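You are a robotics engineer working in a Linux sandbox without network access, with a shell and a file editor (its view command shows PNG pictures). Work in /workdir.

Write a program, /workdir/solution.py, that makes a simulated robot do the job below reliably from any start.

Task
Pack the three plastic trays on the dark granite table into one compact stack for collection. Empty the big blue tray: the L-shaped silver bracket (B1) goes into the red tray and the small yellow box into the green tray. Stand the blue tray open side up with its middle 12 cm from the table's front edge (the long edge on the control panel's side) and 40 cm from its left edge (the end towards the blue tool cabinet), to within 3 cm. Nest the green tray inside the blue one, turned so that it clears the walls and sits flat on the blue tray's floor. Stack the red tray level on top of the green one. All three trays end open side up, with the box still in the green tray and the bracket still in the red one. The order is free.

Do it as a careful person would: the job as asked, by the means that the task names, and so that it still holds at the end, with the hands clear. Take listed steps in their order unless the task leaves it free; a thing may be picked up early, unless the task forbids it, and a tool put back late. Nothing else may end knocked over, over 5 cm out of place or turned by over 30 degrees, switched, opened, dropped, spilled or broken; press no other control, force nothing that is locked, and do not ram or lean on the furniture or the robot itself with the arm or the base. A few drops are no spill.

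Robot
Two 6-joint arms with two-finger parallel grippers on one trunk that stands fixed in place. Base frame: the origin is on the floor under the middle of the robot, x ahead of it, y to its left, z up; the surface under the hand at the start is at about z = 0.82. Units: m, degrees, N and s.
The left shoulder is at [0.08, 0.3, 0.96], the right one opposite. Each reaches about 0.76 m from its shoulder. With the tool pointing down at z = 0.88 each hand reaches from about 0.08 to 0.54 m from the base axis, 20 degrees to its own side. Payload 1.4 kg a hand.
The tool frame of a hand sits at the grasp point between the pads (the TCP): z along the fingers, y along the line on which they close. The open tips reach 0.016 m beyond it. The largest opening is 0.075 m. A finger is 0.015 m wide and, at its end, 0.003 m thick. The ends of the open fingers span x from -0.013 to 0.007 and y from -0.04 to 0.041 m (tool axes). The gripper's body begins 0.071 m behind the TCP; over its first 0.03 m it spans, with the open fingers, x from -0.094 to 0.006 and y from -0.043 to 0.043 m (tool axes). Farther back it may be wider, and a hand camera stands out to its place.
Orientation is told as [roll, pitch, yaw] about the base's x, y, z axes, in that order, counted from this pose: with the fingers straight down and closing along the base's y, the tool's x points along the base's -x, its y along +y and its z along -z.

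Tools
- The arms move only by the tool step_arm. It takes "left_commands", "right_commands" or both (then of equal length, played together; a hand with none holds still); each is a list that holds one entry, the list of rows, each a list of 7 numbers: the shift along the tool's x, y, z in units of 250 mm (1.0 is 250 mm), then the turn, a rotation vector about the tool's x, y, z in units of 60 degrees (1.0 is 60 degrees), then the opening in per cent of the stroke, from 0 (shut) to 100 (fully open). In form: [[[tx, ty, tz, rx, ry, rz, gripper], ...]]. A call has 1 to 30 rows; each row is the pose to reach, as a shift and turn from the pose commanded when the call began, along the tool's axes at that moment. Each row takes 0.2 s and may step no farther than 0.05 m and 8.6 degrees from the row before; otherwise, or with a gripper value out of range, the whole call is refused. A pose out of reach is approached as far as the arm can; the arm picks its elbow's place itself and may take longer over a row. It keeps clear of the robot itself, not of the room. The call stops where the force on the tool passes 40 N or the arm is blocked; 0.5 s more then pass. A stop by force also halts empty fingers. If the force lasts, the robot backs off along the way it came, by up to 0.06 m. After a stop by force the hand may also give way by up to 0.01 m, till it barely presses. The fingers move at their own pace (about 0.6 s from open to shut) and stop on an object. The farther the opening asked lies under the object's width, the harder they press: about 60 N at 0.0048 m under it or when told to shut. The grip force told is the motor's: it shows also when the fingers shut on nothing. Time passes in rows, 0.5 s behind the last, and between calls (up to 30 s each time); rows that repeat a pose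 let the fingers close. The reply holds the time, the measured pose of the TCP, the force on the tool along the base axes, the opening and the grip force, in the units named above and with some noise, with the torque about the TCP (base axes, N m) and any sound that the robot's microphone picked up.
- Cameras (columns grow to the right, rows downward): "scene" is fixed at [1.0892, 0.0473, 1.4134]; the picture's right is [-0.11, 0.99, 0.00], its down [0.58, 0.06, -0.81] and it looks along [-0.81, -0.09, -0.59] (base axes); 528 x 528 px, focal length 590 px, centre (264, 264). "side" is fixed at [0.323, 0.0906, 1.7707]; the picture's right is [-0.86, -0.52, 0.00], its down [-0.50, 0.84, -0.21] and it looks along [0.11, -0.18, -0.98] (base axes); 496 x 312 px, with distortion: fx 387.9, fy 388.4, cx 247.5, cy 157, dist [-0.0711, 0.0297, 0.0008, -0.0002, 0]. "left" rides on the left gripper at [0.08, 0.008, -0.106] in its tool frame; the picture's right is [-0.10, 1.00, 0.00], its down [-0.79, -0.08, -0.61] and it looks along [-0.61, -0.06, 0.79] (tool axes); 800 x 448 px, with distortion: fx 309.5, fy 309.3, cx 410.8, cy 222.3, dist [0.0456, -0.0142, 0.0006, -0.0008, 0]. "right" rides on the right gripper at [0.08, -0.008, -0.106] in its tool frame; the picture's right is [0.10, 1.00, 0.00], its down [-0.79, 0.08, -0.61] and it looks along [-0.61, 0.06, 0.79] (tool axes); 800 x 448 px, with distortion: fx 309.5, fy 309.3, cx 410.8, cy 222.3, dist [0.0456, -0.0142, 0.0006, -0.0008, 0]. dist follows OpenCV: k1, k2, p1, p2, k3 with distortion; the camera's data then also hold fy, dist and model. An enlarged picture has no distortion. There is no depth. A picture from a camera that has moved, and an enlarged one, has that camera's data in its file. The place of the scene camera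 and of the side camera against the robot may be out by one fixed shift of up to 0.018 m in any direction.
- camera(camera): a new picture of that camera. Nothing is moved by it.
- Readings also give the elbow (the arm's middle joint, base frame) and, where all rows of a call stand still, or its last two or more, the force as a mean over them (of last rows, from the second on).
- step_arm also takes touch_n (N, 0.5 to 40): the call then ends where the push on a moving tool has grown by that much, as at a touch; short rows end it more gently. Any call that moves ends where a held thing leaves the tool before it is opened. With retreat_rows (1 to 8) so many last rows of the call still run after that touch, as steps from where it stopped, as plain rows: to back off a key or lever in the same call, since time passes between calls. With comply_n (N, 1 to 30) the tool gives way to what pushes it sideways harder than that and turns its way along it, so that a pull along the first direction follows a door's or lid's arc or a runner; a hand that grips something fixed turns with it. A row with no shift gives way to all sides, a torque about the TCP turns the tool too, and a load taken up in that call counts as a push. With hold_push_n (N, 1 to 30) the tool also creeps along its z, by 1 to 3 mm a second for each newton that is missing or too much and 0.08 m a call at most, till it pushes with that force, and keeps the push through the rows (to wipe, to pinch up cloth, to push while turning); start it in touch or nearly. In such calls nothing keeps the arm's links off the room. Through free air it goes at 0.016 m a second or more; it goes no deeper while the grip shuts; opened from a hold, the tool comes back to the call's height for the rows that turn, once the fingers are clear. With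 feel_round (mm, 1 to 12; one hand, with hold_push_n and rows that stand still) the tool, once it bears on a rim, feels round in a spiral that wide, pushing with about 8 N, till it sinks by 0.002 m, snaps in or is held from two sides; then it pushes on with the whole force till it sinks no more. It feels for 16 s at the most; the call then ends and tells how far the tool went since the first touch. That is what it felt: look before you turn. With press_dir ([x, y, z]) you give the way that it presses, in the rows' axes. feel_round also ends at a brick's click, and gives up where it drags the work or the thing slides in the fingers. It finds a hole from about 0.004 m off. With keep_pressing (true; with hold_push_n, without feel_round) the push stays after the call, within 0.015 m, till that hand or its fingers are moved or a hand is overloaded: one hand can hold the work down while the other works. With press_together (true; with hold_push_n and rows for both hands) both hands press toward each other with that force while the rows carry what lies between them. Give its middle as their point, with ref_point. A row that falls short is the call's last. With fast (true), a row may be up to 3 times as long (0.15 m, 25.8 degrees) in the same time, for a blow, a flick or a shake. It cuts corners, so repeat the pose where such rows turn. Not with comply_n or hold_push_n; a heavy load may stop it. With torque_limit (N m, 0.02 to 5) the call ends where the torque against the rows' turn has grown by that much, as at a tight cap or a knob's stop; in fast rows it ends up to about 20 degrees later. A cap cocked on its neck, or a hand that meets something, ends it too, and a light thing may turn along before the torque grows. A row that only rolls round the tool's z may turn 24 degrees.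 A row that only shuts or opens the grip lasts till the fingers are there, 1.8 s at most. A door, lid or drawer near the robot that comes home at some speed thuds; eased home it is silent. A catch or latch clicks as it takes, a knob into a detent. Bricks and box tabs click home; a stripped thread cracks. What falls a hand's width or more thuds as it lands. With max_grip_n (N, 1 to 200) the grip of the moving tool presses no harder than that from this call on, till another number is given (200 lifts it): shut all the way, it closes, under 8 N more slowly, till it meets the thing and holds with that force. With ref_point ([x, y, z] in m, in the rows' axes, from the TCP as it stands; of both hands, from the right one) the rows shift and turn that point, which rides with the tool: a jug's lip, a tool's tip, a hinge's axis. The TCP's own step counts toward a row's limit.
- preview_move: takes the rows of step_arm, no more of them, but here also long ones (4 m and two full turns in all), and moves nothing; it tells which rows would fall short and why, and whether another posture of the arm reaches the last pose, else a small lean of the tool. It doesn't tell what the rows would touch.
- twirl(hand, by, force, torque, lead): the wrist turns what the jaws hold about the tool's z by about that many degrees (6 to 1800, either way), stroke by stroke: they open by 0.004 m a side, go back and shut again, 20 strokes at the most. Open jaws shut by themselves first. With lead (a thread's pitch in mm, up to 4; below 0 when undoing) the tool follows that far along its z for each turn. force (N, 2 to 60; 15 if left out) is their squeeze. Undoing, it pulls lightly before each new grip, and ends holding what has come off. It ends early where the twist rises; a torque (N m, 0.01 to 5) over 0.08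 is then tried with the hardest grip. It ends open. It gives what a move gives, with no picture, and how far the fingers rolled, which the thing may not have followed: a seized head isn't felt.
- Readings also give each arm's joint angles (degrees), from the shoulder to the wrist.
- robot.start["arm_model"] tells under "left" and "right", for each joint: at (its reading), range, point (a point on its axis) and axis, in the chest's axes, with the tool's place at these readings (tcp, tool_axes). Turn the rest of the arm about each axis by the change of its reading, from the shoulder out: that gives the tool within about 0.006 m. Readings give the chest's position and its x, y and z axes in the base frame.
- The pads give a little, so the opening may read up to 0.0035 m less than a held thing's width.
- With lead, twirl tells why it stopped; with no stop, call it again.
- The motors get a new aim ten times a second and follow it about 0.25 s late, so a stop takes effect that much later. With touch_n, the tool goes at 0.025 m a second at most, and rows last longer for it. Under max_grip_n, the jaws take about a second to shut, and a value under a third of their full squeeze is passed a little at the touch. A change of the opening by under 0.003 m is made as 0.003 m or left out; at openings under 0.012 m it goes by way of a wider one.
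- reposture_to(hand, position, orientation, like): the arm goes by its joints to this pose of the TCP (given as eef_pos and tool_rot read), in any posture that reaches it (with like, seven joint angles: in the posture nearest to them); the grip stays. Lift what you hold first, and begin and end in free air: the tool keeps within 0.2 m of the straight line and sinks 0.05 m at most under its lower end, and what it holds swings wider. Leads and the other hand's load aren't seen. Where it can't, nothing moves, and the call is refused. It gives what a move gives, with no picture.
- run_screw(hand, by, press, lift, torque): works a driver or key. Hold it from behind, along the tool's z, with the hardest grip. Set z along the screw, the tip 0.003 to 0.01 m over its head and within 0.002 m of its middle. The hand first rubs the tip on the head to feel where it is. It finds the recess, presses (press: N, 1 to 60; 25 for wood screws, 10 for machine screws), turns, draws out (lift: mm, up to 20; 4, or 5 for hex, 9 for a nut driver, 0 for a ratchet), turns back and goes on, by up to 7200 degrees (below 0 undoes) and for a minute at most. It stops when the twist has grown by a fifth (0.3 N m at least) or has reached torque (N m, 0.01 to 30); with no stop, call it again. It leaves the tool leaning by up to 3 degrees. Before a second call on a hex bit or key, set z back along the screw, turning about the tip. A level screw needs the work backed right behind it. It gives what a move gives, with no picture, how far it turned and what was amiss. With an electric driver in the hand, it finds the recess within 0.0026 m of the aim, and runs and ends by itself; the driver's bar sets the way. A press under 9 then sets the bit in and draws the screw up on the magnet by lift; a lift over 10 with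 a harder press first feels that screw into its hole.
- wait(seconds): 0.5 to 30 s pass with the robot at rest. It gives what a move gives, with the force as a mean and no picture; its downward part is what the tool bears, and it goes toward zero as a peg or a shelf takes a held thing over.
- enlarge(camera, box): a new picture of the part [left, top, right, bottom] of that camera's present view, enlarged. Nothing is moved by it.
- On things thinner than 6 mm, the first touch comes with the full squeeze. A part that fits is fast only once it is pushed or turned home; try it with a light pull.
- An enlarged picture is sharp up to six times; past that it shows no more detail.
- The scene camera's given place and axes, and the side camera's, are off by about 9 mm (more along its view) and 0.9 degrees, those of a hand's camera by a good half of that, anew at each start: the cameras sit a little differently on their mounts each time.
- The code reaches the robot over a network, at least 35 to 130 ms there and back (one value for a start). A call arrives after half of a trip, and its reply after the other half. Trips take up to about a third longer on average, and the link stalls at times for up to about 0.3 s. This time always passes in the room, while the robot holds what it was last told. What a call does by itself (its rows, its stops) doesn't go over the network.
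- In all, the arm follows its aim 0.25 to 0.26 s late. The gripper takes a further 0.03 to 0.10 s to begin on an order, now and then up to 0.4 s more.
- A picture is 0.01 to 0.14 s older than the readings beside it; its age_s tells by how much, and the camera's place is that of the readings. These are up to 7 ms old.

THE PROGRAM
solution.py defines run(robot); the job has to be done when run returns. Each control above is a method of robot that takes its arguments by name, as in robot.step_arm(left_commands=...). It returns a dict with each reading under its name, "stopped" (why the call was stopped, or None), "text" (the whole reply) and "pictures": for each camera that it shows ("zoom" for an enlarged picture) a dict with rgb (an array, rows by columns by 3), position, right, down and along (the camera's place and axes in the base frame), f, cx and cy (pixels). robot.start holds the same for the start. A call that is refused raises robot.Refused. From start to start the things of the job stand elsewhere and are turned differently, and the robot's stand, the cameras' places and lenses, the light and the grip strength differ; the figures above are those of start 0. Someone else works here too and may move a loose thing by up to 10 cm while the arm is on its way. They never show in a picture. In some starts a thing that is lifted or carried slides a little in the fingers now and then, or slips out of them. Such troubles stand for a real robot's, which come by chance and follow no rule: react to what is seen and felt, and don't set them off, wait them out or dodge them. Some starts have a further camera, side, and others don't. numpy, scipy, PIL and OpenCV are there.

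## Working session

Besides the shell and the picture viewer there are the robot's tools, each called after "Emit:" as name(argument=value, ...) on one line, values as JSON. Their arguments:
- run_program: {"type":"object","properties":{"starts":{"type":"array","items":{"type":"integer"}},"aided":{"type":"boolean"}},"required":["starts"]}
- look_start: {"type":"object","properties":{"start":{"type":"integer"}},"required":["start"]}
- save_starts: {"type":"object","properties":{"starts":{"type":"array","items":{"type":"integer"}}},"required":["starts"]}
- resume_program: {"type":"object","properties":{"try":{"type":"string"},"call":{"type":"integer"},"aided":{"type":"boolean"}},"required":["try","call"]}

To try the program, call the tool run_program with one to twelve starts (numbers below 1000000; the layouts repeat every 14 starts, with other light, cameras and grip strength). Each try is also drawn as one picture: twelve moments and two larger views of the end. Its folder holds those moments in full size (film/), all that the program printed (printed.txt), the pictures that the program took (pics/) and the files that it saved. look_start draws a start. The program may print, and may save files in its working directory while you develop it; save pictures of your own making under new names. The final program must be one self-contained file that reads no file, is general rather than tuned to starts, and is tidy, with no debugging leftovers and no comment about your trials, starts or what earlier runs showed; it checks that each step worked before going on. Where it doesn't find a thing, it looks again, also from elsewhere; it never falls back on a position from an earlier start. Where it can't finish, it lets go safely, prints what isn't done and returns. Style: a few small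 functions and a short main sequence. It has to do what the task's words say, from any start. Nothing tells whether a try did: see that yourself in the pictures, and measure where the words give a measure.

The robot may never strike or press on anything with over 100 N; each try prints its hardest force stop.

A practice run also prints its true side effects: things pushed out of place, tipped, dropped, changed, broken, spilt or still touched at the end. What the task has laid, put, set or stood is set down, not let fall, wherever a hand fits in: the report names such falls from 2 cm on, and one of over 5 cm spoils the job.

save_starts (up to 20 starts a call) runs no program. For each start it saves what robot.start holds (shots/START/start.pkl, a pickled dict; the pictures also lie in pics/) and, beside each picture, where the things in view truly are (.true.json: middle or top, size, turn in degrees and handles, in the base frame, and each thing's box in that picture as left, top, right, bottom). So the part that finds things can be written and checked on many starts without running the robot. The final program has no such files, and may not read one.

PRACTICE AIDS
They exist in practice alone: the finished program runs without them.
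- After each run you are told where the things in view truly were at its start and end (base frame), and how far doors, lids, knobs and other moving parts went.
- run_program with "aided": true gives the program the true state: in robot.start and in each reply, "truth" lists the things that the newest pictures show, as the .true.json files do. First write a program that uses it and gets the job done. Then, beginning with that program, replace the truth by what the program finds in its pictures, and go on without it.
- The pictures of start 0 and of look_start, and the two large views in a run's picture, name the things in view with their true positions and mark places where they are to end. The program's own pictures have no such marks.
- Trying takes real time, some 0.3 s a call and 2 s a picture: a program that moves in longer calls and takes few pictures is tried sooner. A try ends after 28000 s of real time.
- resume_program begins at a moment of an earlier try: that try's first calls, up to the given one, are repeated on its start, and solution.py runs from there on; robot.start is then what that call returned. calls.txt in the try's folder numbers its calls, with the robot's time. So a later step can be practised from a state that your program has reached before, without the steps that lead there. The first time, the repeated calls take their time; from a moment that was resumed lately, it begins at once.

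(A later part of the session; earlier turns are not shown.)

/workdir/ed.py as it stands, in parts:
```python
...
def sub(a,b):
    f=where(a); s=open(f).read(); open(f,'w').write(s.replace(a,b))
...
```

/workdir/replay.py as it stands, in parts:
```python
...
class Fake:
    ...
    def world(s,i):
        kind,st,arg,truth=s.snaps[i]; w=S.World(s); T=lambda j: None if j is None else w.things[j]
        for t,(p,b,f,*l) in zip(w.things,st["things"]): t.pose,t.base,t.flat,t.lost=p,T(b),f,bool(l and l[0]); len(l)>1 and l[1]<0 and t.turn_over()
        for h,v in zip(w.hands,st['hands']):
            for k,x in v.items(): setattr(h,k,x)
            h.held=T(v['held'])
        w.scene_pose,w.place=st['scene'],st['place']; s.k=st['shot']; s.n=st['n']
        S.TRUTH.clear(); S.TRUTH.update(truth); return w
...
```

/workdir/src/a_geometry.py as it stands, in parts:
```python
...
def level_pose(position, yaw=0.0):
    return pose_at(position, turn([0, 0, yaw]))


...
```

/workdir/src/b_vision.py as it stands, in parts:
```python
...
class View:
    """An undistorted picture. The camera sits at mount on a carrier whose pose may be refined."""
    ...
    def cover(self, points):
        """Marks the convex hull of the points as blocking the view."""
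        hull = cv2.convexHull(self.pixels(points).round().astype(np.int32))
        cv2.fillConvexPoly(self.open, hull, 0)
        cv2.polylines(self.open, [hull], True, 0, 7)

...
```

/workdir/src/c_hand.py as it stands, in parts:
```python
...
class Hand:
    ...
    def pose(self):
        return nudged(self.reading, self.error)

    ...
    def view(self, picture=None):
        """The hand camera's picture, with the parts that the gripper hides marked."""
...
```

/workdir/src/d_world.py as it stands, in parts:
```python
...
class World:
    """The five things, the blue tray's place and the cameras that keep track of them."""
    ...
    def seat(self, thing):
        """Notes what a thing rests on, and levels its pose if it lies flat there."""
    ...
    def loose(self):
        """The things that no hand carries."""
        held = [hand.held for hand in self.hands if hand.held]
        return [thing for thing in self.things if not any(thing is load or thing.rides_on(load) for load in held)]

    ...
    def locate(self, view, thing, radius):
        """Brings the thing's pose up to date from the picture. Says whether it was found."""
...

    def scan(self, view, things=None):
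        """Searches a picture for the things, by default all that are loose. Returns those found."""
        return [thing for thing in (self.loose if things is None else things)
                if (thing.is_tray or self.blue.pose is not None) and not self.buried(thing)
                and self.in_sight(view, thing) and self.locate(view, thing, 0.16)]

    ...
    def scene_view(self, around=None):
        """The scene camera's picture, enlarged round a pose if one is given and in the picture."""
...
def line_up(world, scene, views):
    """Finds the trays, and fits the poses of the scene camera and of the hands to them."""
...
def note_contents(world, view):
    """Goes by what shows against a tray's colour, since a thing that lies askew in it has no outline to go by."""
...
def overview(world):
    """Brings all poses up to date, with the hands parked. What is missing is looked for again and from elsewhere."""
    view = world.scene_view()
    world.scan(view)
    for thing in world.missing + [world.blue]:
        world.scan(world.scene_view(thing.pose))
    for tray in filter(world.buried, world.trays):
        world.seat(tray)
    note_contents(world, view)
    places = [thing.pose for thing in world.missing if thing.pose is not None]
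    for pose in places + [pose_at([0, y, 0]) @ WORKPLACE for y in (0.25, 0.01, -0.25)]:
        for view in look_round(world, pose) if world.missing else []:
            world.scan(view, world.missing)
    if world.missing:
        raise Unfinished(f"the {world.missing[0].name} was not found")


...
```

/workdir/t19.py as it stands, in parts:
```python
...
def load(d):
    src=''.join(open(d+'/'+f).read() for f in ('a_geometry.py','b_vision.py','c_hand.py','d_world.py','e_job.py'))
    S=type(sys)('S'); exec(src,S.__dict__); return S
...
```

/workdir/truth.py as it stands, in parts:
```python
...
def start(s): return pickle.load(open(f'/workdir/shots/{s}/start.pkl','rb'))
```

```bash
cd /workdir && sed -n 286,305p src/d_world.py && sed -n 1,60p src/e_job.py && diff <(cat src/[a-e]_*.py) cand_037.py
```

```text
    for thing in world.missing + [world.blue]:
        world.scan(world.scene_view(thing.pose))
    for tray in filter(world.buried, world.trays):
        world.seat(tray)
    note_contents(world, view)
    places = [thing.pose for thing in world.missing if thing.pose is not None]
    for pose in places + [pose_at([0, y, 0]) @ WORKPLACE for y in (0.25, 0.01, -0.25)]:
        for view in look_round(world, pose) if world.missing else []:
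            world.scan(view, world.missing)
    if world.missing:
        raise Unfinished(f"the {world.missing[0].name} was not found")


def survey(world):
    """Finds the things and the blue tray's place."""
    views = [first_view(world, hand) for hand in world.hands]
    scene = world.scene_view()
    line_up(world, scene, views)
    overview(world)
    world.place = find_place(world, [scene] + views)


# ---------------------------------------------------------------- choosing a way to move a thing

# grip is the tool's pose in the thing's frame, and spot the thing's new pose in its base's frame.
Way = collections.namedtuple("Way", "cost thing hand grip width opening base spot")
Step = collections.namedtuple("Step", "thing base spots")


def turns(z, yaws):
    return [level_pose([0, 0, z], yaw * DEG) for yaw in yaws]


def into(item, tray):
    """The step that lays the item in the middle of the tray, turned any way."""
    return Step(item, tray, turns(FLOOR, range(0, 360, 45)))


def goal_of(way):
    return way.spot if way.base is None else way.base.pose @ way.spot


def grip_on(thing, x, y, yaw, pitch):
    """The tool's pose in the thing's frame, with the pads round (x, y) and the tips clear of the floor."""
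    tool = tool_pose([0, 0, 0], yaw, pitch)
    tips = max(thing.size[2] - 0.02, 0.011) if thing.is_tray else 0.003
    tool[:3, 3] = *([x, y] - transform(tool, PAD)[:2]), tips - transform(tool, FINGER_INNER)[:, 2].min()
    return tool


def awkwardness(hand, tool):
    """Grows as the tool turns away from the arm's own direction and as the arm stretches."""
    yaw, distance = hand.arm.bearing(tool)
    return 2 * (1 - np.cos(heading(tool) - yaw)) + 10 * distance


def clearance(points, things):
    """The least distance from the points to the things, each taken as solid from its top down."""
    least = 0.01
    for thing in things:
        solid = transform(thing.pose, thing.solid)
        low = points[points[:, 2] < solid[:, 2].max() + least]
        least = np.hypot(cdist(low[:, :2], solid[:, :2]), np.maximum(low[:, 2:] - solid[:, 2], 0)).min(initial=least)
    return least


def others(world, thing):
    return [other for other in world.known if other is not thing and not other.rides_on(thing)]


def passing_height(world, thing, goal):
    """How high the thing's underside has to be to get from where it is to the goal."""
    poses = [level_pose(place, yaw) for place in np.linspace(thing.pose[:3, 3], goal[:3, 3], 8)
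             for yaw in np.arange(0, 180, 180 if thing is world.blue else 30) * DEG + yaw_of(goal)]
    tops = [other.top for other in others(world, thing) if any(overlap(thing, pose, other, 0.004) for pose in poses)]
    return max(tops + [goal[2, 3]]) + thing.headroom


def all_ways(world, thing, base, spots):
    for hand, hold, flip, pitch, spot in itertools.product(
1041,1049d1040
< def turns(z, yaws):
<     return [level_pose([0, 0, z], yaw * DEG) for yaw in yaws]
< 
< 
< def into(item, tray):
<     """The step that lays the item in the middle of the tray, turned any way."""
<     return Step(item, tray, turns(FLOOR, range(0, 360, 45)))
< 
< 
1211c1202
<     """Opens the fingers, looks at how the thing lies and takes the hand away. Returns the things seen."""
---
>     """Opens the fingers, looks at how the thing lies and takes the hand away."""
1220,1221c1211
<     seen = world.look(hand, thing.pose)
<     thing.lost = thing not in seen
---
>     thing.lost = thing not in world.look(hand, thing.pose)
1223d1212
<     return seen
1226,1227c1215,1216
< def bring(world, way):
<     """Brings the held thing to its goal; it goes back where it was if it can't get there."""
---
> def move_thing(world, way):
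>     """One attempt to bring the thing to its goal; it goes back where it was if it can't get there."""
1229,1231d1217
<     origin = thing.pose if thing.base is None else np.linalg.inv(thing.base.pose) @ thing.pose
<     way_back = way._replace(base=thing.base, spot=origin)
<     thing.base, thing.flat = None, False
1233,1234c1219,1226
<         if not carry(world, way) and not carry(world, way_back):
<             set_down(world, way.hand)
---
>         if take(world, way):
>             origin = thing.pose if thing.base is None else np.linalg.inv(thing.base.pose) @ thing.pose
>             way_back = way._replace(base=thing.base, spot=origin)
>             thing.base, thing.flat = None, False
>             if not carry(world, way) and not carry(world, way_back):
>                 set_down(world, way.hand)
>         else:
>             thing.missed.append(way)
1237,1247c1229
< 
< 
< def move_thing(world, way):
<     """One attempt to move the thing. A jolt of its tray can stand the light box on end, so that is looked at too."""
<     thing, box = way.thing, world.box
<     taken = take(world, way)
<     if taken:
<         bring(world, way)
<     else:
<         thing.missed.append(way)
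<     seen = let_go(world, way)
---
>     let_go(world, way)
1250,1253d1231
<     elif taken and box.rides_on(thing) and box not in seen:
<         box_way = best_way(world, *into(box, box.base))
<         if box_way:
<             salvage(world, box_way)
1326a1305,1308
> def turns(z, yaws):
>     return [level_pose([0, 0, z], yaw * DEG) for yaw in yaws]
> 
> 
1340,1341c1322,1323
<              (into(world.bracket, red), np.inf),
<              (into(world.box, green), np.inf),
---
>              (Step(world.bracket, red, turns(FLOOR, range(0, 360, 45))), np.inf),
>              (Step(world.box, green, turns(FLOOR, range(0, 360, 45))), np.inf),
1351c1333
<         return into(thing, world.blue)
---
>         return Step(thing, world.blue, turns(FLOOR, range(0, 360, 45)))
```

```bash
cd /workdir && cat src/b_vision.py
```

```text
# ---------------------------------------------------------------- things

class Thing:
    """Something to be moved. holds lists (x, y, tool yaw, width, cost) of the ways to pinch it.

    An item, which is a thing but no tray, can lie in a second way. flip scales its shape to that one.
    """

    def __init__(self, name, colour, size, contour, holds, flip=None):
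        is_tray = self.is_tray = flip is None
        self.name, self.colour, self.size, self.holds, self.flip = name, colour, np.array(size), holds, flip
        ring = along(contour, 0.02, True)
        self.skin = np.vstack([at_height(ring, 0.001), at_height(ring, size[2] - 0.001)])
        ring = along(contour, 0.003, True)
        self.solid = at_height(np.vstack([ring, ring - WALL * np.sign(ring) if is_tray else filling(contour)]), size[2])
        self.headroom = 0.018 if is_tray else 0.04       # an item may swivel in the fingers and hang down
        self.pose = None       # None until it is found
        self.base = None       # the tray that it is in or on
        self.flat = False      # known to rest level on its base or on the table
        self.lost = True       # not seen where it should be
        self.face = 1          # -1 while it lies upside down or on its side
        self.missed = []       # the ways in which it could not be taken

    @property
    def top(self):
        return transform(self.pose, self.skin)[:, 2].max()

    def rides_on(self, other):
        return self.base is not None and (self.base is other or self.base.rides_on(other))

    def turn_over(self):
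        scale = np.array(self.flip, float) ** self.face
        self.face, self.size = -self.face, self.size * np.abs(scale)
        self.skin, self.solid = self.skin * scale, self.solid * scale
        self.holds = [(x, y * scale[1], yaw, width if yaw else width * abs(scale[1]), cost)
                      for x, y, yaw, width, cost in self.holds]

    def hides(self, eye, points):
        """Which of the points a wall or the floor of this tray hides from the eye."""
        eye = local(self.pose, eye)
        rays = local(self.pose, points) - eye + 1e-9

        def crossing(inset, bottom):
            half = self.size[:2] / 2 - inset
            low, high = (np.r_[-half, bottom] - eye) / rays, (np.r_[half, self.size[2]] - eye) / rays
            return np.minimum(low, high).max(1), np.maximum(low, high).min(1)
        (enters, leaves), (enters_hollow, leaves_hollow) = crossing(0, 0), crossing(WALL, FLOOR - 0.001)
        strikes = np.where((enters_hollow <= enters) & (enters_hollow < leaves_hollow), leaves_hollow, enters)
        return (0 < enters) & (enters < leaves) & (strikes < 1)


def make_tray(colour, length, width, height):
    x, y = (length - WALL) / 2, (width - WALL) / 2
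    holds = []
    for side, share in itertools.product((1, -1), (0, 0.3, -0.3, 0.55, -0.55)):
        cost = 10 * share ** 2
        holds += [(side * x, share * y, 90 * DEG, WALL, cost), (share * x, side * y, 0, WALL, cost)]
    return Thing(colour + " tray", colour, (length, width, height), rounded(length, width, 0.008), holds)


def make_box():
    holds = [(0, 0, 0, 0.022, 0), (0.015, 0, 0, 0.022, 2), (-0.015, 0, 0, 0.022, 2), (0, 0, 90 * DEG, 0.06, 5)]
    return Thing("yellow box", "yellow", (0.06, 0.022, 0.016), rounded(0.059, 0.021, 0.001), holds, (1, 8 / 11, 11 / 8))


def make_bracket():
    holds = [(-0.012, 0.017, 90 * DEG, 0.022, 0), (0.017, -0.008, 0, 0.018, 0),
             (-0.012, 0.006, 0, 0.046, 2), (0.007, -0.008, 90 * DEG, 0.06, 5),
             (-0.015, 0.01, 90 * DEG, 0.022, 8), (0.013, -0.011, 0, 0.018, 8)]
    return Thing("bracket", "silver", (0.06, 0.046, 0.015), BRACKET_CONTOUR, holds, (1, -1, 1))


def rounded(length, width, radius):
    angles = (np.arange(4)[:, None] * 90 + np.linspace(0, 90, 4)) * DEG
    middles = (np.array([length, width]) / 2 - radius) * np.array([[1, 1], [-1, 1], [-1, -1], [1, -1]])
    return (middles[:, None] + radius * np.stack([np.cos(angles), np.sin(angles)], -1)).reshape(-1, 2)


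def filling(contour):
    """Points within the contour."""
    polygon = contour.astype(np.float32)
    return [point for point in grid(0.04, 0.004).reshape(-1, 2) if cv2.pointPolygonTest(polygon, point, False) > 0]


def along(corners, spacing, closed=False):
    """Points on the line through the corners, at most spacing apart."""
    ends = np.roll(corners, -1, 0) if closed else corners[1:]
    return np.vstack([np.linspace(a, b, int(np.linalg.norm(b - a) / spacing) + 1, endpoint=False)
                      for a, b in zip(corners, ends)])


def grid(half, spacing):
    ticks = np.arange(-round(half / spacing), round(half / spacing) + 1) * spacing
    return np.stack(np.meshgrid(ticks, ticks), -1)


def at_height(points, z):
    return np.concatenate([points, np.full(points.shape[:-1] + (1,), z)], -1)


def overlap(thing, pose, other, margin):
    """Whether the thing, seen from above at this pose, comes within margin of the other."""
    a = transform(pose, thing.skin + margin * np.sign(thing.skin) * [1, 1, 0])
    hulls = [cv2.convexHull(np.float32(1000 * points[:, :2])) for points in (a, transform(other.pose, other.skin))]
    return cv2.intersectConvexConvex(*hulls)[0] > 0


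def straddles(item, tray):
    """Whether the item, seen from above, lies across a wall of the tray."""
    depths = (tray.size[:2] / 2 - np.abs(local(tray.pose, transform(item.pose, item.skin))[:, :2])).min(1)
    return depths.min() < -0.006 and depths.max() > 0.006


# ---------------------------------------------------------------- pictures

class View:
    """An undistorted picture. The camera sits at mount on a carrier whose pose may be refined."""

    def __init__(self, picture, pose, mount=np.eye(4)):
        self.pose, self.mount = pose, mount
        self.focal = np.array([picture["f"], picture.get("fy", picture["f"])])
        self.centre = np.array([picture["cx"], picture["cy"]])
        image = np.asarray(picture["rgb"], np.float32)
        self.open = np.ones(image.shape[:2], np.float32)
        if "dist" in picture:
            lens = np.vstack([np.c_[np.diag(self.focal), self.centre], [0, 0, 1]])
            image, self.open = (cv2.undistort(part, lens, np.asarray(picture["dist"], float))
                                for part in (image, self.open))
        self.open = cv2.erode(self.open, np.ones((3, 3)), borderValue=0)
        self.image = white_balanced(cv2.GaussianBlur(image, (0, 0), 0.8))
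        r, g, b = cv2.split(self.image)
        white, light = self.image.min(2), self.image.max(2) + 40
        # Each map passes 1 where a pixel has that colour.
        self.colours = {"red": (r - np.maximum(g, b)) / light / 0.25,
                        "green": np.minimum(g - r, 3 * (g - 0.8 * b)) / light / 0.16,
                        "blue": np.minimum(b - r, 3 * (b - g)) / light / 0.25,
                        "yellow": (np.minimum(r, g) - b) / light / 0.18,
                        "silver": white / np.maximum(0.7 * (light - 40), 1.3 * np.median(white) + 1)}

    @property
    def camera(self):
        return self.pose @ self.mount

    def pixels(self, points):
        inside = local(self.camera, points)
        return inside[..., :2] / np.maximum(inside[..., 2:], 1e-3) * self.focal + self.centre

    def on_plane(self, pixels, z):
        """Where the pixels' rays meet the level plane at height z; far away if they never do."""
        rays = np.c_[(pixels - self.centre) / self.focal, np.ones(len(pixels))] @ self.camera[:3, :3].T
        eye = self.camera[:3, 3]
        return eye + rays * ((z - eye[2]) / np.minimum(rays[:, 2], -1e-3))[:, None]

    def cover(self, points):
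        """Marks the convex hull of the points as blocking the view."""
        hull = cv2.convexHull(self.pixels(points).round().astype(np.int32))
        cv2.fillConvexPoly(self.open, hull, 0)
        cv2.polylines(self.open, [hull], True, 0, 7)

    def shows(self, points, trays):
        visible = sample(self.open, self.pixels(points)) > 0.99
        for tray in trays:
            visible &= ~tray.hides(self.camera[:3, 3], points)
        return visible


def white_balanced(image):
    some = image[::4, ::4].reshape(-1, 3)
    light = some.max(1)
    grey = some[(np.ptp(some, axis=1) < 0.25 * light) & (light > 50) & (light < 235)]
    return image / np.median(grey / grey.mean(1, keepdims=True), 0) if len(grey) else image


def sample(image, pixels):
    """The image's values at the pixels; zero outside it."""
    flat = np.clip(pixels, -9, 9999).astype(np.float32).reshape(-1, 2)
    rows = np.resize(flat, (len(flat) // 256 + 1, 256, 2))
    values = cv2.remap(image, rows, None, cv2.INTER_LINEAR).reshape((-1,) + image.shape[2:])
    return values[:len(flat)].reshape(pixels.shape[:-1] + image.shape[2:])


def camera_pose(picture):
    return pose_at(picture["position"], np.c_[picture["right"], picture["down"], picture["along"]])


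# ---------------------------------------------------------------- fitting outlines

Match = collections.namedtuple("Match", "score share pose")


def outline(view, thing, trays):
    """The visible points of the thing's silhouette, and its outward normals in the picture."""
    skin = transform(thing.pose, thing.skin)
    skin = skin[local(view.camera, skin)[:, 2] > 0.02]
    if len(skin) < 8:
        return np.zeros((0, 3)), np.zeros((0, 2))
    hull = cv2.convexHull(view.pixels(skin).astype(np.float32), returnPoints=False).ravel()
    points = along(skin[hull], thing.size[0] / 40, True)
    step = view.pixels(np.roll(points, -1, 0)) - view.pixels(points)
    normals = step[:, ::-1] * [1, -1] / (np.linalg.norm(step, axis=1, keepdims=True) + 1e-9)
    points = (points + np.roll(points, -1, 0)) / 2
    keep = view.shows(points, [tray for tray in trays if tray is not thing])
    return points[keep], normals[keep]


def edges(view, thing, trays, reach):
    """The outline, and how many pixels out along each normal the thing's colour ends; NaN where it doesn't.

    Points where the colour ends only because another tray covers it are left out.
    """
    points, normals = outline(view, thing, trays)
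    if not len(points):
        return points, normals, np.zeros(0)
    offsets = np.arange(-reach - 3, reach + 4)
    pixels = view.pixels(points)[:, None] + offsets[:, None] * normals[:, None]
    colour, free = sample(view.colours[thing.colour], pixels), sample(view.open, pixels) > 0.99
    ends = (colour[:, 3:-4] > 1) & (colour[:, 4:-3] <= 1) & free[:, 1:-6] & free[:, 6:-1]
    window = ends.shape[1] + 2 - ends[:, ::-1].argmax(1)[:, None] + np.arange(-2, 3)
    fall = np.take_along_axis(np.maximum(-np.diff(colour), 0), window, 1) ** 2 + 1e-9
    gaps = np.where(ends.any(1), (fall * (offsets[window] + 0.5)).sum(1) / fall.sum(1), np.nan)
    beyond = view.on_plane(view.pixels(points) + (np.nan_to_num(gaps)[:, None] + 3) * normals, points[:, 2])
    keep = view.shows(beyond, [tray for tray in trays if tray is not thing])
    return points[keep], normals[keep], gaps[keep]


def slack(view, points):
    """By how many pixels an outline may miss at these points and still be right: a pixel and a millimetre."""
    return 1 + 0.001 * view.focal[0] / local(view.camera, points)[:, 2]


def agreement(view, thing, trays):
    """The share of the thing's visible outline that the picture bears out, and the count of such points."""
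    points, _, gaps = edges(view, thing, trays, 4)
    count = np.sum(np.abs(gaps) < slack(view, points))
    return count / max(len(gaps), 1), count


def outline_equations(view, thing, trays, reach):
    """Weighted rows: the gap in pixels, and how a step of the thing or of the camera's carrier closes it."""
    points, normals, gaps = edges(view, thing, trays, reach)
    points, normals, gaps = (part[np.isfinite(gaps)] for part in (points, normals, gaps))
    inside = local(view.camera, points)
    slope = normals * view.focal / inside[:, 2:]
    slope = np.c_[slope, -(slope * inside[:, :2]).sum(1) / inside[:, 2]] @ view.camera[:3, :3].T
    by_thing, by_view = (np.c_[slope, np.cross(points - body.pose[:3, 3], slope)] for body in (thing, view))
    scale = np.maximum(reach / 3, 0.8 * slack(view, points))
    weight = 1 / (1 + (gaps / scale) ** 2) / np.sqrt(scale) / 1.5
    rows = weight[:, None] * np.c_[gaps, by_thing, -by_view]
    # Blur makes all of an outline look a little wide or narrow, so what the gaps have in common counts less.
    total = weight @ weight + 1e-9
    rows -= (1 - (1 + total) ** -0.5) / total * np.outer(weight, weight @ rows)
    return rows[:, 0], rows[:, 1:7], rows[:, 7:]


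def fit(sightings, priors, trays, reaches):
    """Moves the things and views in priors, {body: (pose, doubt)}, till the outlines match the pictures."""
    slot = {body: slice(6 * i, 6 * i + 6) for i, body in enumerate(priors)}
    for reach in reaches:
        rows = [np.diag(np.concatenate([1 / spread for _, spread in priors.values()]))]
        gaps = [difference(pose, body.pose) / spread for body, (pose, spread) in priors.items()]
        for view, thing in sightings:
            gap, by_thing, by_view = outline_equations(view, thing, trays, reach)
            rows.append(np.zeros((len(gap), 6 * len(priors))))
            gaps.append(gap)
            for body, block in ((thing, by_thing), (view, by_view)):
                if body in slot:
                    rows[-1][:, slot[body]] = block
        step = np.linalg.lstsq(np.vstack(rows), np.concatenate(gaps), rcond=None)[0]
        for body in priors:
            body.pose = nudged(body.pose, step[slot[body]])


def follow(view, thing, trays, start, spread, reaches=WIDE_FIT, body=None):
    """Fits one body, by default the thing, from the pose start on and leaves it as it was. Returns a Match."""
    body = body or thing
    known, body.pose = body.pose, start
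    fit([(view, thing)], {body: (start, spread)}, trays, reaches)
    share, count = agreement(view, thing, trays)
    pose, body.pose = body.pose, known
    return Match(share ** 3 * np.sqrt(count) if share > 0.6 and count > 25 else 0, share, pose)


def patches(view, thing, near, radius):
    """Places on the plane of the pose near, within radius of it, where the thing's colour shows."""
    mask = np.uint8((view.colours[thing.colour] > 1) & (view.open > 0.99))
    _, _, stats, middles = cv2.connectedComponentsWithStats(mask)
    areas, places = stats[1:, cv2.CC_STAT_AREA], view.on_plane(middles[1:], near[2, 3] + thing.size[2] / 2)
    close = (np.linalg.norm(places[:, :2] - near[:2, 3], axis=1) < radius) & (areas > 40)
    return at_height(places[close][np.argsort(-areas[close])[:3], :2], near[2, 3])


def find_outline(view, thing, trays, near, radius, spread):
    """The best Match of the thing within radius of the pose near, turned any way."""
    starts = [level_pose(place, yaw_of(near) + yaw * DEG)
              for place in patches(view, thing, near, radius) for yaw in range(0, 180, 30)]
    matches = [follow(view, thing, trays, start, spread) for start in [near] + starts]
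    best = max(matches, key=lambda match: match.score)
    crosswise = follow(view, thing, trays, best.pose @ level_pose([0, 0, 0], 90 * DEG), spread)
    best = max(best, crosswise, key=lambda match: match.score)
    if best.pose[:3, 0] @ near[:3, 0] < 0:
        return best._replace(pose=best.pose @ level_pose([0, 0, 0], np.pi))
    return best


# ---------------------------------------------------------------- the bracket, the fingers, the table

def bracket_pattern(face, yaw):
    """The bracket from above in millimetre pixels, bright with dark holes, and a mask round it."""
    def pixels(points):
        return np.int32(np.round((points * [1, face] @ turn([0, 0, yaw])[:2, :2].T * 1000 + 46) * 16))
    top = cv2.fillPoly(np.zeros((93, 93), np.uint8), [pixels(BRACKET_CONTOUR)], 255, cv2.LINE_AA, 4)
    mask = np.float32(cv2.dilate(np.uint8(top > 127), cv2.getStructuringElement(cv2.MORPH_ELLIPSE, (11, 11))))
    for x, y, radius in BRACKET_HOLES:
        cv2.circle(top, pixels(np.array([x, y])), int(radius * 16000), 0, -1, cv2.LINE_AA, 4)
    return cv2.GaussianBlur(np.float32(top), (0, 0), 1.2) * mask / 255, mask


def match_bracket(view, trays, face, near, radius, yaws):
    """The best correlation of the bracket's pattern with the picture round the pose near, and its pose."""
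    def total(image, kernel):
        return cv2.matchTemplate(image, kernel, cv2.TM_CCORR)
    points = transform(near, at_height(grid(radius + 0.046, 0.001), 0.015))
    seen = np.float32(view.shows(points.reshape(-1, 3), trays if radius < 0.02 else []).reshape(points.shape[:2]))
    white = seen * sample(view.image.min(2), view.pixels(points)) / 255
    best = 0, near
    for yaw in yaws:
        top, mask = bracket_pattern(face, yaw)
        count = total(seen, mask) + 1
        mean_white, mean_top = total(white, mask) / count, total(seen, top) / count
        spread_white = np.maximum(total(white ** 2, mask) / count - mean_white ** 2, 0.002)
        spread_top = np.maximum(total(seen, top ** 2) / count - mean_top ** 2, 0.05)
        score = (total(white, top) / count - mean_white * mean_top) / np.sqrt(spread_white * spread_top)
        _, peak, _, place = cv2.minMaxLoc(score * np.minimum(count / mask.sum() / 0.75, 1))
        if peak > best[0]:
            best = peak, near @ level_pose(np.r_[np.array(place) / 1000 - radius, 0], yaw)
    return best


def find_bracket(view, bracket, trays, near, radius):
    """The bracket's pose as the picture shows it, within radius of near and by preference at near; or None."""
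    fine, face = np.arange(-10, 11, 2) * DEG, bracket.face
    best, pose = match_bracket(view, trays, face, near, 0.012, fine)
    for side, least in ((face, 0), (-face, 0.8)):
        if radius and best < 0.8:
            _, rough = match_bracket(view, trays, side, near, radius, np.arange(0, 360, 12) * DEG)
            score, found = match_bracket(view, trays, side, rough, 0.012, fine)
            if score > max(best, least):
                best, pose, face = score, found, side
    if face != bracket.face:
        bracket.turn_over()
    return pose if best > 0.68 else None


def contents(view, tray, trays):
    """The area of the tray's opening that shows something other than its own colour; NaN if it is hidden."""
    points = grid(0.1, 0.002).reshape(-1, 2)
    points = points[np.all(np.abs(points) < tray.size[:2] / 2 - 0.008, axis=1)]
    points = transform(tray.pose, at_height(points, tray.size[2]))
    seen = view.shows(points, [other for other in trays if other is not tray])
    foreign = seen & (sample(view.colours[tray.colour], view.pixels(points)) < 1)
    return foreign.sum() * 0.002 ** 2 if seen.mean() > 0.8 else np.nan


def upstanding(views, item):
    """The points near an item, too high for it to lie flat, at which the pictures agree that it is; or None."""
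    plane = item.pose[:2, 3] + grid(0.08, 0.002).reshape(-1, 2)
    points = np.vstack([at_height(plane, TABLE_Z + z) for z in np.arange(0.022, 0.062, 0.002)])
    votes = sum(view.shows(points, []) * np.where(sample(view.colours[item.colour], view.pixels(points)) > 1, 1, -2)
                for view in views)
    points = points[votes >= 3]
    if len(points) > 30:
        middle = points[np.argmin(np.linalg.norm(points - np.median(points, 0), axis=1))]
        return points[np.linalg.norm(points - middle, axis=1) < 0.04]


def both_fingers(points, gap):
    return [(points + [0, gap / 2, 0]) * [1, side, 1] for side in (1, -1)]


def true_mount(views, gap):
    """A hand camera's mount, shifted till the fingers' outline lies on the edges in its pictures."""
    view = views[0]
    line = along(np.vstack([FINGER_INNER[::-1], FINGER_OUTER]), 0.003)
    fingers = [local(view.mount, finger) for finger in both_fingers(line, gap)]
    steps = np.vstack([np.gradient(finger[:, :2] / finger[:, 2:], axis=0) for finger in fingers])
    normals = steps[:, ::-1] * [1, -1] / np.linalg.norm(steps, axis=1, keepdims=True)
    shift = np.zeros(3)
    for spacing, blur in ((0.0013, 1.3), (0.0002, 0.5)):
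        shifts = shift + spacing * np.array(list(itertools.product(range(-10, 11), repeat=3))) * [1, 1, 2]
        points = np.vstack(fingers) - shifts[:, None]
        pixels = points[..., :2] / points[..., 2:] * view.focal + view.centre
        score = 0
        for each in views:
            image = cv2.GaussianBlur(np.log(each.image.mean(2) + 20), (0, 0), blur)
            slope = sample(np.dstack(np.gradient(image)[::-1]), pixels)
            score += np.tanh(np.abs((slope * normals).sum(-1)) / 0.08).mean(1)
        shift = shifts[np.argmax(score)]
    return view.mount @ pose_at(shift)


def table_edge(view, trays, start, span, turns):
    """The first long straight edge met on the table's plane along the x axis of the pose start.

    Returns a pose on it, with x pointing off the table, or None. span is the stretch of y looked at.
    """
    image = np.log(view.image.mean(2) + 20)
    outward, sideways = np.arange(0, 0.45, 0.001), np.arange(*span, 0.003)
    plane = at_height(np.stack(np.meshgrid(outward, sideways), -1), 0)
    scores = []
    for yaw in turns:
        points = transform(start @ level_pose([0, 0, 0], yaw), plane)
        seen = view.shows(points.reshape(-1, 3), trays).reshape(points.shape[:2])
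        seen = cv2.erode(np.uint8(seen), np.ones((3, 11)))
        slope = np.gradient(cv2.blur(sample(image, view.pixels(points)), (1, 7)), axis=1)
        scores.append((seen * np.tanh(np.abs(slope) / 0.03) ** 2).sum(0) / np.maximum(seen.sum(0), 60))
    best = np.max(scores, 0)
    if best.max() < 0.45:
        return None
    first = np.argmax(best > max(0.45, 0.7 * best.max()))
    first += np.argmax(best[first:first + 8])
    return start @ level_pose([0, 0, 0], turns[np.argmax(scores, 0)[first]]) @ pose_at([outward[first], 0, 0])
```

```bash
cd /workdir && cat src/a_geometry.py src/c_hand.py
```

```text
"""Packs the three trays into one stack: blue at its place, green nested in it, red on top.

Lengths are in metres and angles in radians. A pose is a 4 x 4 matrix in the base frame.
The pose of a thing is that of the middle of its underside, with x along its long side.
"""
import collections
import contextlib
import copy
import itertools

import cv2
import numpy as np
from scipy.spatial.distance import cdist
from scipy.spatial.transform import Rotation

DEG = np.pi / 180
FROM_FRONT, FROM_LEFT = 0.12, 0.40       # the blue tray's place on the table
TABLE_Z, BEVEL = 0.82, 0.004             # the table's top, and the width of the bevel round it
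ATTEMPTS = 14                            # five moves if nothing goes wrong
WALL, FLOOR = 0.003, 0.004               # thickness of a tray's walls and floor
LEAST_CONTENTS = 0.0003                  # square metres that a thing in a tray covers at the least
STROKE = 0.075
LEAST_ELBOW = 22 * DEG                   # a straighter arm cannot be steered well
JOINT_SLACK = np.radians([0.2, 0.65, 0.3, 0.3, 0.25, 0.35])      # how far friction holds each joint back
TOOL_DOWN = np.diag([-1.0, 1.0, -1.0])

# One finger in the tool frame, with y counted outward from its pad.
FINGER_INNER = np.array([[5, 0, 16], [-6.4, 0, 13], [-15.4, 0, 3], [-25.3, 0, -12], [-35.5, 0, -28]]) / 1000
FINGER_OUTER = np.array([[6, 2.5, 16], [6.7, 4.1, 6], [5, 7.4, -5], [7, 12.1, -25], [6.4, 21.5, -45]]) / 1000
FINGER_ROOT = np.array([[7, 27, -66], [-60, 0, -66], [-60, 27, -66]]) / 1000
PAD = np.array([-3, 0, 6]) / 1000
BODY = np.array(list(itertools.product((-100, 100), (-60, 60), (-70, -260)))) / 1000
PALM = np.array([[7, -75, -62], [7, 75, -62], [7, 75, -100], [7, -75, -100]]) / 1000

# The bracket's top face about its centre of mass, and its holes (x, y, radius).
BRACKET_CONTOUR = np.array([[-23, -17], [37, -17], [37, 1], [-1, 1], [-1, 29], [-23, 29]]) / 1000
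BRACKET_HOLES = np.array([[-12, -8, 5], [27, -9, 3], [-12, 18, 3]]) / 1000

# How many pixels each round of a fit searches to either side of an outline.
WIDE_FIT = (50, 40, 25, 15, 8, 5, 3, 3)
CLOSE_FIT = (8, 8, 5, 3, 3)


class Unfinished(Exception):
    """The job cannot be carried on."""


class Slipped(Exception):
    """The thing is no longer in the fingers."""


# ---------------------------------------------------------------- poses

def turn(vector):
    return cv2.Rodrigues(np.asarray(vector, float))[0]


def pose_at(position, rotation=np.eye(3)):
    pose = np.eye(4)
    pose[:3, :3], pose[:3, 3] = rotation, position
    return pose


def level_pose(position, yaw=0.0):
    return pose_at(position, turn([0, 0, yaw]))


def raised(pose, height):
    return pose_at([0, 0, height]) @ pose


def shifted(pose, yaw, distance):
    return pose_at([distance * np.cos(yaw), distance * np.sin(yaw), 0]) @ pose


def with_height(pose, z):
    return raised(pose, z - pose[2, 3])


def transform(pose, points):
    return points @ pose[:3, :3].T + pose[:3, 3]


def local(pose, points):
    return (points - pose[:3, 3]) @ pose[:3, :3]


def nudged(pose, step):
    """The pose shifted by step[:3] and turned about its own origin by step[3:]."""
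    return pose_at(pose[:3, 3] + step[:3], turn(step[3:]) @ pose[:3, :3])


def difference(pose, origin):
    """The step that nudges origin onto pose."""
    rotation = Rotation.from_matrix(pose[:3, :3] @ origin[:3, :3].T)
    return np.r_[pose[:3, 3] - origin[:3, 3], rotation.as_rotvec()]


def yaw_of(pose):
    return np.arctan2(pose[1, 0], pose[0, 0])


def tilt_of(pose):
    return np.arccos(np.clip(pose[2, 2], -1, 1))


def apart(a, b):
    """Level distance between two poses."""
    return np.linalg.norm(a[:2, 3] - b[:2, 3])


def off_by(pose, goal):
    """The level miss between two poses, with a turn counted by what it does to a tray's wall."""
    step = difference(pose, goal)
    return max(np.linalg.norm(step[:2]), 0.06 * np.linalg.norm(step[3:]))


def doubt(across, height, tilt, yaw):
    """Standard deviations of a pose, from millimetres and degrees."""
    return np.r_[np.array([across, across, height]) / 1000, np.array([tilt, tilt, yaw]) * DEG]


# ---------------------------------------------------------------- the hands

def heading(tool):
    """The tool's yaw: zero with the fingers closing along the base's y."""
    return np.arctan2(-tool[0, 1], tool[1, 1])


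def tool_pose(position, yaw, pitch):
    """Fingers down, turned by yaw and leaning forward by pitch."""
    return pose_at(position, turn([0, 0, yaw]) @ turn([0, -pitch, 0]) @ TOOL_DOWN)


def backed(tool, distance):
    """The tool drawn back on the level, so that its camera sees what is under the fingers."""
    return shifted(tool, heading(tool), -distance)


def between(start, end, share, pivot):
    """A tool pose on the way: the pivot (tool frame) goes straight and the wrist never turns the long way."""
    yaws = heading(start), heading(end)
    leans = [turn([0, 0, -yaw]) @ pose[:3, :3] for yaw, pose in zip(yaws, (start, end))]
    lean = turn(share * Rotation.from_matrix(leans[1] @ leans[0].T).as_rotvec()) @ leans[0]
    rotation = turn([0, 0, yaws[0] + share * (yaws[1] - yaws[0])]) @ lean
    middle = (1 - share) * transform(start, pivot) + share * transform(end, pivot)
    return pose_at(middle - rotation @ pivot, rotation)


def split(start, end):
    """The fewest poses that lead from start to end in steps that one row may take."""
    step = difference(end, start)
    count = int(max(np.linalg.norm(step[:3]) / 0.045, np.linalg.norm(step[3:]) / (7.5 * DEG))) + 1
    return [nudged(start, step * (i + 1) / count) for i in range(count)]


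class Arm:
    """The kinematics of one arm, from the robot's own model."""

    def __init__(self, model, chest):
        turning = self.turning = np.any(model["axis"], axis=1)
        self.rest = np.radians(model["at"])[turning]
        self.limits = (np.radians(model["range"])[turning] + [4 * DEG, -4 * DEG]).T
        self.limits[0, 2] = LEAST_ELBOW
        self.axes, self.points = np.array(model["axis"])[turning], np.array(model["point"])[turning] + chest
        self.tool = pose_at(np.add(model["tcp"], chest), np.transpose(model["tool_axes"]))

    def forward(self, joints):
        """The tool's pose and its Jacobian."""
        link, axes, points = np.eye(4), [], []
        for axis, point, angle in zip(self.axes, self.points, joints - self.rest):
            axes.append(link[:3, :3] @ axis)
            points.append(transform(link, point))
            rotation = turn(axis * angle)
            link = link @ pose_at(point - rotation @ point, rotation)
        tool = link @ self.tool
        return tool, np.c_[np.cross(axes, tool[:3, 3] - points), axes].T

    def solve(self, pose, joints):
        """The joint angles near the given ones that bring the tool nearest to the pose, and what is left over."""
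        weights, best = np.array([1, 1, 1, 0.2, 0.2, 0.2]), (joints, np.inf)
        limits = np.minimum(self.limits[0], joints), np.maximum(self.limits[1], joints)
        while best[1] > 0.0001:
            tool, jacobian = self.forward(joints)
            gap, jacobian = weights * difference(pose, tool), weights[:, None] * jacobian
            if np.linalg.norm(gap) > 0.97 * best[1]:
                break
            best, free = (joints, np.linalg.norm(gap)), np.ones(6, bool)
            for _ in range(2):
                step = (jacobian * free).T @ np.linalg.solve(jacobian * free @ jacobian.T + 2e-4 * np.eye(6), gap)
                free = np.clip(joints + step, *limits) != joints
            joints = np.clip(joints + step / max(1, 2 * np.abs(step).max()), *limits)
        return best

    def bearing(self, pose):
        """The direction of the pose from the shoulder, and its level distance."""
        x, y, _ = pose[:3, 3] - self.points[0]
        return np.arctan2(y, x), np.hypot(x, y)

    def reaches(self, pose, spare):
        """Whether the tool gets to the pose, and spare farther out from the shoulder."""
        yaw, _ = self.bearing(pose)
        ahead = np.cos(heading(pose) - yaw) > np.cos(125 * DEG)
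        return ahead and self.solve(shifted(pose, yaw, spare), self.rest)[1] < 0.001


class Hand:
    """One hand. Its true pose is its reading nudged by error, which each of its pictures renews."""

    def __init__(self, robot, side):
        self.robot, self.side, self.sign = robot, side, 1 if side == "left" else -1
        self.arm = Arm(robot.start["arm_model"][side], robot.start["chest position"])
        self.error = self.usual_error = np.zeros(6)
        self.lead = np.zeros(6)
        self.opening, self.held, self.in_hand, self.last_view = STROKE, None, None, None
        self.read(robot.start)
        self.mount = self.told_mount = np.linalg.inv(self.reading) @ camera_pose(robot.start["pictures"][side])
        self.home = tool_pose([0.36, self.sign * 0.37, 1.03], -self.sign * 35 * DEG, 15 * DEG)

    def read(self, reply):
        rotation = Rotation.from_euler("xyz", reply[self.side + "_tool_rot"], degrees=True).as_matrix()
        self.reading = pose_at(reply[self.side + "_eef_pos"], rotation @ TOOL_DOWN)
        self.joints = np.radians(reply[self.side + "_joint angles"])[self.arm.turning]
        self.gap = reply[self.side + "_finger_gap"]

    @property
    def pose(self):
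        return nudged(self.reading, self.error)

    def reaches(self, pose, spare=0.0):
        return self.arm.reaches(nudged(pose, -self.error), spare)

    def play(self, poses, **options):
        """Runs rows given as poses in the frame of the commanded pose. Says whether they ran to their end."""
        percent = float(np.clip(100 * self.opening / STROKE, 0, 100))
        steps = [difference(pose, np.eye(4)) / np.repeat([0.25, 60 * DEG], 3) for pose in poses]
        reply = self.robot.step_arm(**{self.side + "_commands": [[[*step.tolist(), percent] for step in steps]]},
                                    **options)
        self.read(reply)
        if reply["stopped"]:
            self.lead = np.zeros(6)
        return not reply["stopped"]

    def move(self, target, stride=0.02):
        """Eases to the target at about stride a row. Says whether it went unhindered.

        Each joint is told to go a little farther the way it turns, to make up for its friction.
        """
        start = self.pose
        pivot = self.in_hand[:3, 3] if self.held else np.zeros(3)
        way = [between(start, target, share, pivot) for share in np.linspace(0, 1, 9)]
        lengths = np.array([difference(b, a) for a, b in zip(way, way[1:])]).reshape(8, 2, 3)
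        count = int(8 * (np.linalg.norm(lengths, axis=2) / [stride, min(4, 300 * stride) * DEG]).max()) + 2
        shares = np.linspace(0, 1, count + 1)[1:]
        joints = self.arm.solve(self.reading, self.joints)[0]
        commands = [self.arm.forward(joints + self.lead)[0]]
        for share in np.r_[shares ** 2 * (3 - 2 * shares), 1]:
            last, joints = joints, self.arm.solve(nudged(between(start, target, share, pivot), -self.error), joints)[0]
            self.lead = np.clip(self.lead + 6 * (joints - last), -JOINT_SLACK, JOINT_SLACK)
            commands += split(commands[-1], self.arm.forward(joints + self.lead)[0])
        return all(self.play(np.linalg.inv(commands[first]) @ commands[first + 1:first + 31])
                   for first in range(0, len(commands) - 1, 30))

    def settle(self, target, within, stride=0.012):
        """Moves to the target and makes up for what the soft joints leave over."""
        for _ in range(3):
            if not self.move(target, stride):
                return False
            if np.linalg.norm(difference(target, self.pose)[:3]) < within:
                break
        return True

    def grip(self, opening, force=200):
        self.opening = opening
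        self.play([np.eye(4)] * 2, max_grip_n=force)

    def view(self, picture=None):
        """The hand camera's picture, with the parts that the gripper hides marked."""
        picture = picture or self.robot.camera(camera=self.side)["pictures"][self.side]
        self.reading = camera_pose(picture) @ np.linalg.inv(self.told_mount)
        view = View(picture, self.pose, self.mount)
        self.cover(view, PALM)
        self.last_view = view
        return view

    def cover(self, view, body):
        """Marks what the fingers and the gripper's body hide in the view."""
        tips, roots = np.vstack([FINGER_INNER[:4], FINGER_OUTER[:3]]), np.vstack([FINGER_INNER[2:], FINGER_OUTER[2:]])
        for part in both_fingers(tips, self.gap) + both_fingers(np.vstack([roots, FINGER_ROOT]), self.gap) + [body]:
            view.cover(transform(self.pose, part))

    def parts(self, widest, narrowest):
        """Points on the camera and on the fingers as they go from one opening to the other, in the tool frame."""
        depths = np.linspace(-0.045, 0.016, 21)
        far, thick = (np.interp(depths, line[::-1, 2], line[::-1, axis])
                      for line, axis in ((FINGER_INNER, 0), (FINGER_OUTER, 1)))
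        finger = np.array([(x, y, z) for z, end, t in zip(depths, far, thick)
                           for x in np.arange(0.007, end - 0.002, -0.004) for y in (0, t)])
        camera = self.mount[:3, 3] + 0.018 * np.array(list(itertools.product((-1, 0, 1), repeat=3)))
        openings = np.linspace(widest, narrowest, int((widest - narrowest) / 0.005) + 1)
        return np.vstack([side for opening in openings for side in both_fingers(finger, opening)] + [camera])
```

```bash
cd /workdir && ls shots | tr '\n' ' ' && ls shots/0 shots/0/pics && python3 -c "
import json;d=json.load(open('shots/0/pics/000_scene.true.json'));print(json.dumps(d)[:2500])" && cat ed.py
```

```text
0 1 10 11 12 13 14 15 16 17 18 19 2 3 4 5 6 7 8 9 shots/0:
pics
start.pkl

shots/0/pics:
000_left.json
000_left.png
000_left.true.json
000_right.json
000_right.png
000_right.true.json
000_scene.json
000_scene.png
000_scene.true.json
000_side.json
000_side.png
000_side.true.json
{"time_s": 0.0, "things": [{"name": "angle bracket", "centre": [0.606, 0.075, 0.831], "size": [0.06, 0.046, 0.015], "yaw": -90.0, "tilt": 0, "foot_top_z": [0.824, 0.839], "box": [299, 393, 348, 426]}, {"name": "reject tray", "centre": [0.486, 0.229, 0.837], "size": [0.125, 0.11, 0.035], "yaw": -9.0, "tilt": 0, "foot_top_z": [0.82, 0.855], "box": [392, 307, 483, 398]}, {"name": "stylus box", "centre": [0.603, -0.015, 0.832], "size": [0.06, 0.022, 0.016], "yaw": 0.0, "tilt": 0, "foot_top_z": [0.824, 0.84], "box": [240, 382, 263, 419]}, {"name": "pass tray", "centre": [0.466, -0.227, 0.837], "size": [0.125, 0.11, 0.035], "yaw": -148.0, "tilt": 0, "foot_top_z": [0.82, 0.855], "box": [74, 276, 170, 362]}, {"name": "incoming tray", "centre": [0.573, 0.047, 0.834], "size": [0.19, 0.135, 0.028], "yaw": -90.0, "tilt": 0, "foot_top_z":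 [0.82, 0.848], "box": [222, 340, 380, 444]}, {"name": "granite table", "centre": [1.0, -0.43, 0.755], "size": [1.66, 1.209, 0.13], "yaw": -90.0, "tilt": 0, "foot_top_z": [0.69, 0.82], "box": [0, 288, 528, 528]}, {"name": "program dial", "centre": [0.69, -0.294, 0.852], "handles": [[0.69, -0.294, 0.856]], "moves": "turns", "axis": [0.0, 0.0, -1.0], "pivot": [0.69, -0.294, 0.843], "now": 0.0, "shut_open": [0.0, 150.0], "box": [0, 420, 20, 445]}, {"name": "speed dial", "centre": [0.69, -0.228, 0.852], "handles": [[0.69, -0.228, 0.856]], "moves": "turns", "axis": [0.0, 0.0, -1.0], "pivot": [0.69, -0.228, 0.843], "now": 75.0, "shut_open": [0.0, 150.0], "box": [50, 421, 74, 450]}, {"name": "minus y key", "centre": [0.696, -0.378, 0.847], "handles": [[0.696, -0.378, 0.851]], "moves": "slides", "axis": [0.0, 0.0, -1.0], "now": -0.0, "shut_open": [0.0, 0.003]}, {"name": "minus x key", "centre": [0.726, -0.348, 0.847], "handles": [[0.726, -0.348, 0.851]], "moves": "slides", "axis": [0.0, 0.0, -1.0], "now": -0.0, "shut_open": [0.0, 0.003]}, {"name": "plus x key", "centre": [0.726, -0.408, 0.847], "handles": [[0.726, -0.408, 0.851]], "moves": "slides", "axis": [0.0, 0.0, -1.0], "now": -0.0, "shut_open": [0.0, 0.003]}, {"name": "back light switch", "centre": [0.756, -0.29, 0.846], "handles": [[0.755, -0.29, 0.85]], "moves": "turns", "axis": [0.0, 1.0, 0.0], "pivot": [0.756, -0.29, 0.844], "now": -11.0, "shut_open": [-11.0, 11.0]}, {"name": "dome light switch", "centre": [0.756, -0.255, 0.846], "handles": [[0.755, -0.255, 0.85]], "moves": "turns", "axis": [0.0, 1.0, 0.0], "pivot": [0.756, -0.255, 0.844], "now": -11.0, "shut_open": [-11.0, 11.0], "b
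import glob
def where(a):
    hits=[f for f in sorted(glob.glob('/workdir/src/*.py')) for _ in range(open(f).read().count(a))]
    assert len(hits)==1,(hits,a); return hits[0]
def sub(a,b):
    f=where(a); s=open(f).read(); open(f,'w').write(s.replace(a,b))
def between(a,b,new):
    f=where(a); s=open(f).read(); i=s.index(a); j=s.index(b,i) if b else len(s); open(f,'w').write(s[:i]+new+s[j:])
```

```bash
cd /workdir && cp -r src src_bak8 && python3 - <<'E'
from ed import *
sub('''    def scan(self, view, things=None):
        """Searches a picture for the things, by default all that are loose. Returns those found."""''',
'''    def scan(self, view, things=None, radius=0.16):
        """Searches a picture for the things, by default all that are loose. Returns those found."""''')
sub("self.locate(view, thing, 0.16)]","self.locate(view, thing, radius)]")
sub('''            world.scan(view, world.missing)
    if world.missing:
''','''            world.scan(view, world.missing)
    world.scan(scene, world.missing, 0.4)
    if world.missing:
''')
sub('''    view = world.scene_view()
    world.scan(view)
    for thing in world.missing + [world.blue]:''','''    scene = world.scene_view()
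    world.scan(scene)
    for thing in world.missing + [world.blue]:''')
sub("    note_contents(world, view)\n    places","    note_contents(world, scene)\n    places")
E
cat src/[a-e]_*.py > /tmp/cand.py
cat > t43.py <<'E'
import sys,pickle,json,time,numpy as np
sys.path.insert(0,'/tmp')
import cand as S
from multiprocessing import Pool
names={'incoming tray':'blue','pass tray':'green','reject tray':'red','stylus box':'box','angle bracket':'bracket'}
class R:
    def __init__(s,st): s.start=st
def one(n):
    st=pickle.load(open(f'shots/{n}/start.pkl','rb'))
    tr={names[t['name']]:t for t in json.load(open(f'shots/{n}/pics/000_scene.true.json'))['things'] if t['name'] in names}
    out=[]
    for item in ('box','bracket'):
        for masked in (0,1):
            w=S.World(R(st))
            views=[h.view(st['pictures'][h.side]) for h in w.hands]
            scene=S.View(st['pictures']['scene'],w.scene_pose)
            for h in w.hands: h.cover(scene,S.BODY)
            S.line_up(w,scene,views)
            for t in w.trays: w.seat(t)
            th=getattr(w,item); c=np.array(tr[item]['centre'])
            if masked:
                b=tr[item]['box']; scene.open[b[1]-2:b[3]+2,b[0]-2:b[2]+2]=0
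            th.pose=S.level_pose([c[0]-0.1,c[1]+(0.25 if c[1]<0 else -0.25),0.824]); th.lost=True
            t0=time.time()
            f=w.scan(scene,[th],0.4)
            out.append(f"{item}{'-masked' if masked else ''}:{'found %3.0fmm'%(1000*np.linalg.norm(th.pose[:2,3]-c[:2])) if f else 'none'} {time.time()-t0:.1f}s")
    return n,out
if __name__=='__main__':
    with Pool(4) as p:
        for n,o in p.imap(one,range(20)): print(n,' | '.join(o))
E
OMP_NUM_THREADS=1 python3 t43.py
```

```text
0 box:found   5mm 0.3s | box-masked:none 0.2s | bracket:found   5mm 1.9s | bracket-masked:none 5.1s
1 box:found   3mm 0.2s | box-masked:none 0.2s | bracket:found   6mm 3.2s | bracket-masked:none 3.6s
2 box:found   4mm 0.4s | box-masked:none 0.1s | bracket:found   6mm 2.1s | bracket-masked:none 4.8s
3 box:found   4mm 0.5s | box-masked:none 0.2s | bracket:found  12mm 3.0s | bracket-masked:none 5.0s
4 box:found   3mm 0.2s | box-masked:none 0.1s | bracket:found   4mm 2.7s | bracket-masked:none 5.0s
5 box:found   1mm 0.3s | box-masked:none 0.6s | bracket:found   9mm 2.8s | bracket-masked:none 4.3s
6 box:found  10mm 0.3s | box-masked:none 0.3s | bracket:found   6mm 2.8s | bracket-masked:none 5.6s
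7 box:found   2mm 0.3s | box-masked:none 0.1s | bracket:found   8mm 3.0s | bracket-masked:none 5.5s
8 box:found   2mm 0.1s | box-masked:none 0.3s | bracket:found   7mm 2.1s | bracket-masked:none 3.6s
9 box:found   6mm 0.4s | box-masked:none 0.2s | bracket:found   6mm 1.8s | bracket-masked:none 5.2s
10 box:found   0mm 0.2s | box-masked:none 0.2s | bracket:found   9mm 3.3s | bracket-masked:none 3.7s
11 box:found   4mm 0.2s | box-masked:none 0.3s | bracket:found   5mm 2.8s | bracket-masked:none 6.1s
12 box:found   2mm 0.3s | box-masked:none 0.2s | bracket:found   6mm 2.2s | bracket-masked:none 5.8s
13 box:found   7mm 0.1s | box-masked:none 0.1s | bracket:found  11mm 2.7s | bracket-masked:none 6.6s
14 box:found   7mm 0.2s | box-masked:none 0.3s | bracket:found   9mm 4.3s | bracket-masked:none 5.7s
15 box:found   5mm 0.1s | box-masked:none 0.1s | bracket:found   5mm 2.4s | bracket-masked:none 5.9s
16 box:found   0mm 0.3s | box-masked:none 0.3s | bracket:found  10mm 3.3s | bracket-masked:none 4.7s
17 box:found   5mm 0.2s | box-masked:none 0.2s | bracket:found   6mm 2.0s | bracket-masked:none 5.5s
18 box:found   2mm 0.2s | box-masked:none 0.2s | bracket:found   7mm 2.4s | bracket-masked:none 2.9s
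19 box:found   4mm 0.3s | box-masked:none 0.2s | bracket:found  15mm 1.2s | bracket-masked:none 2.3s
```

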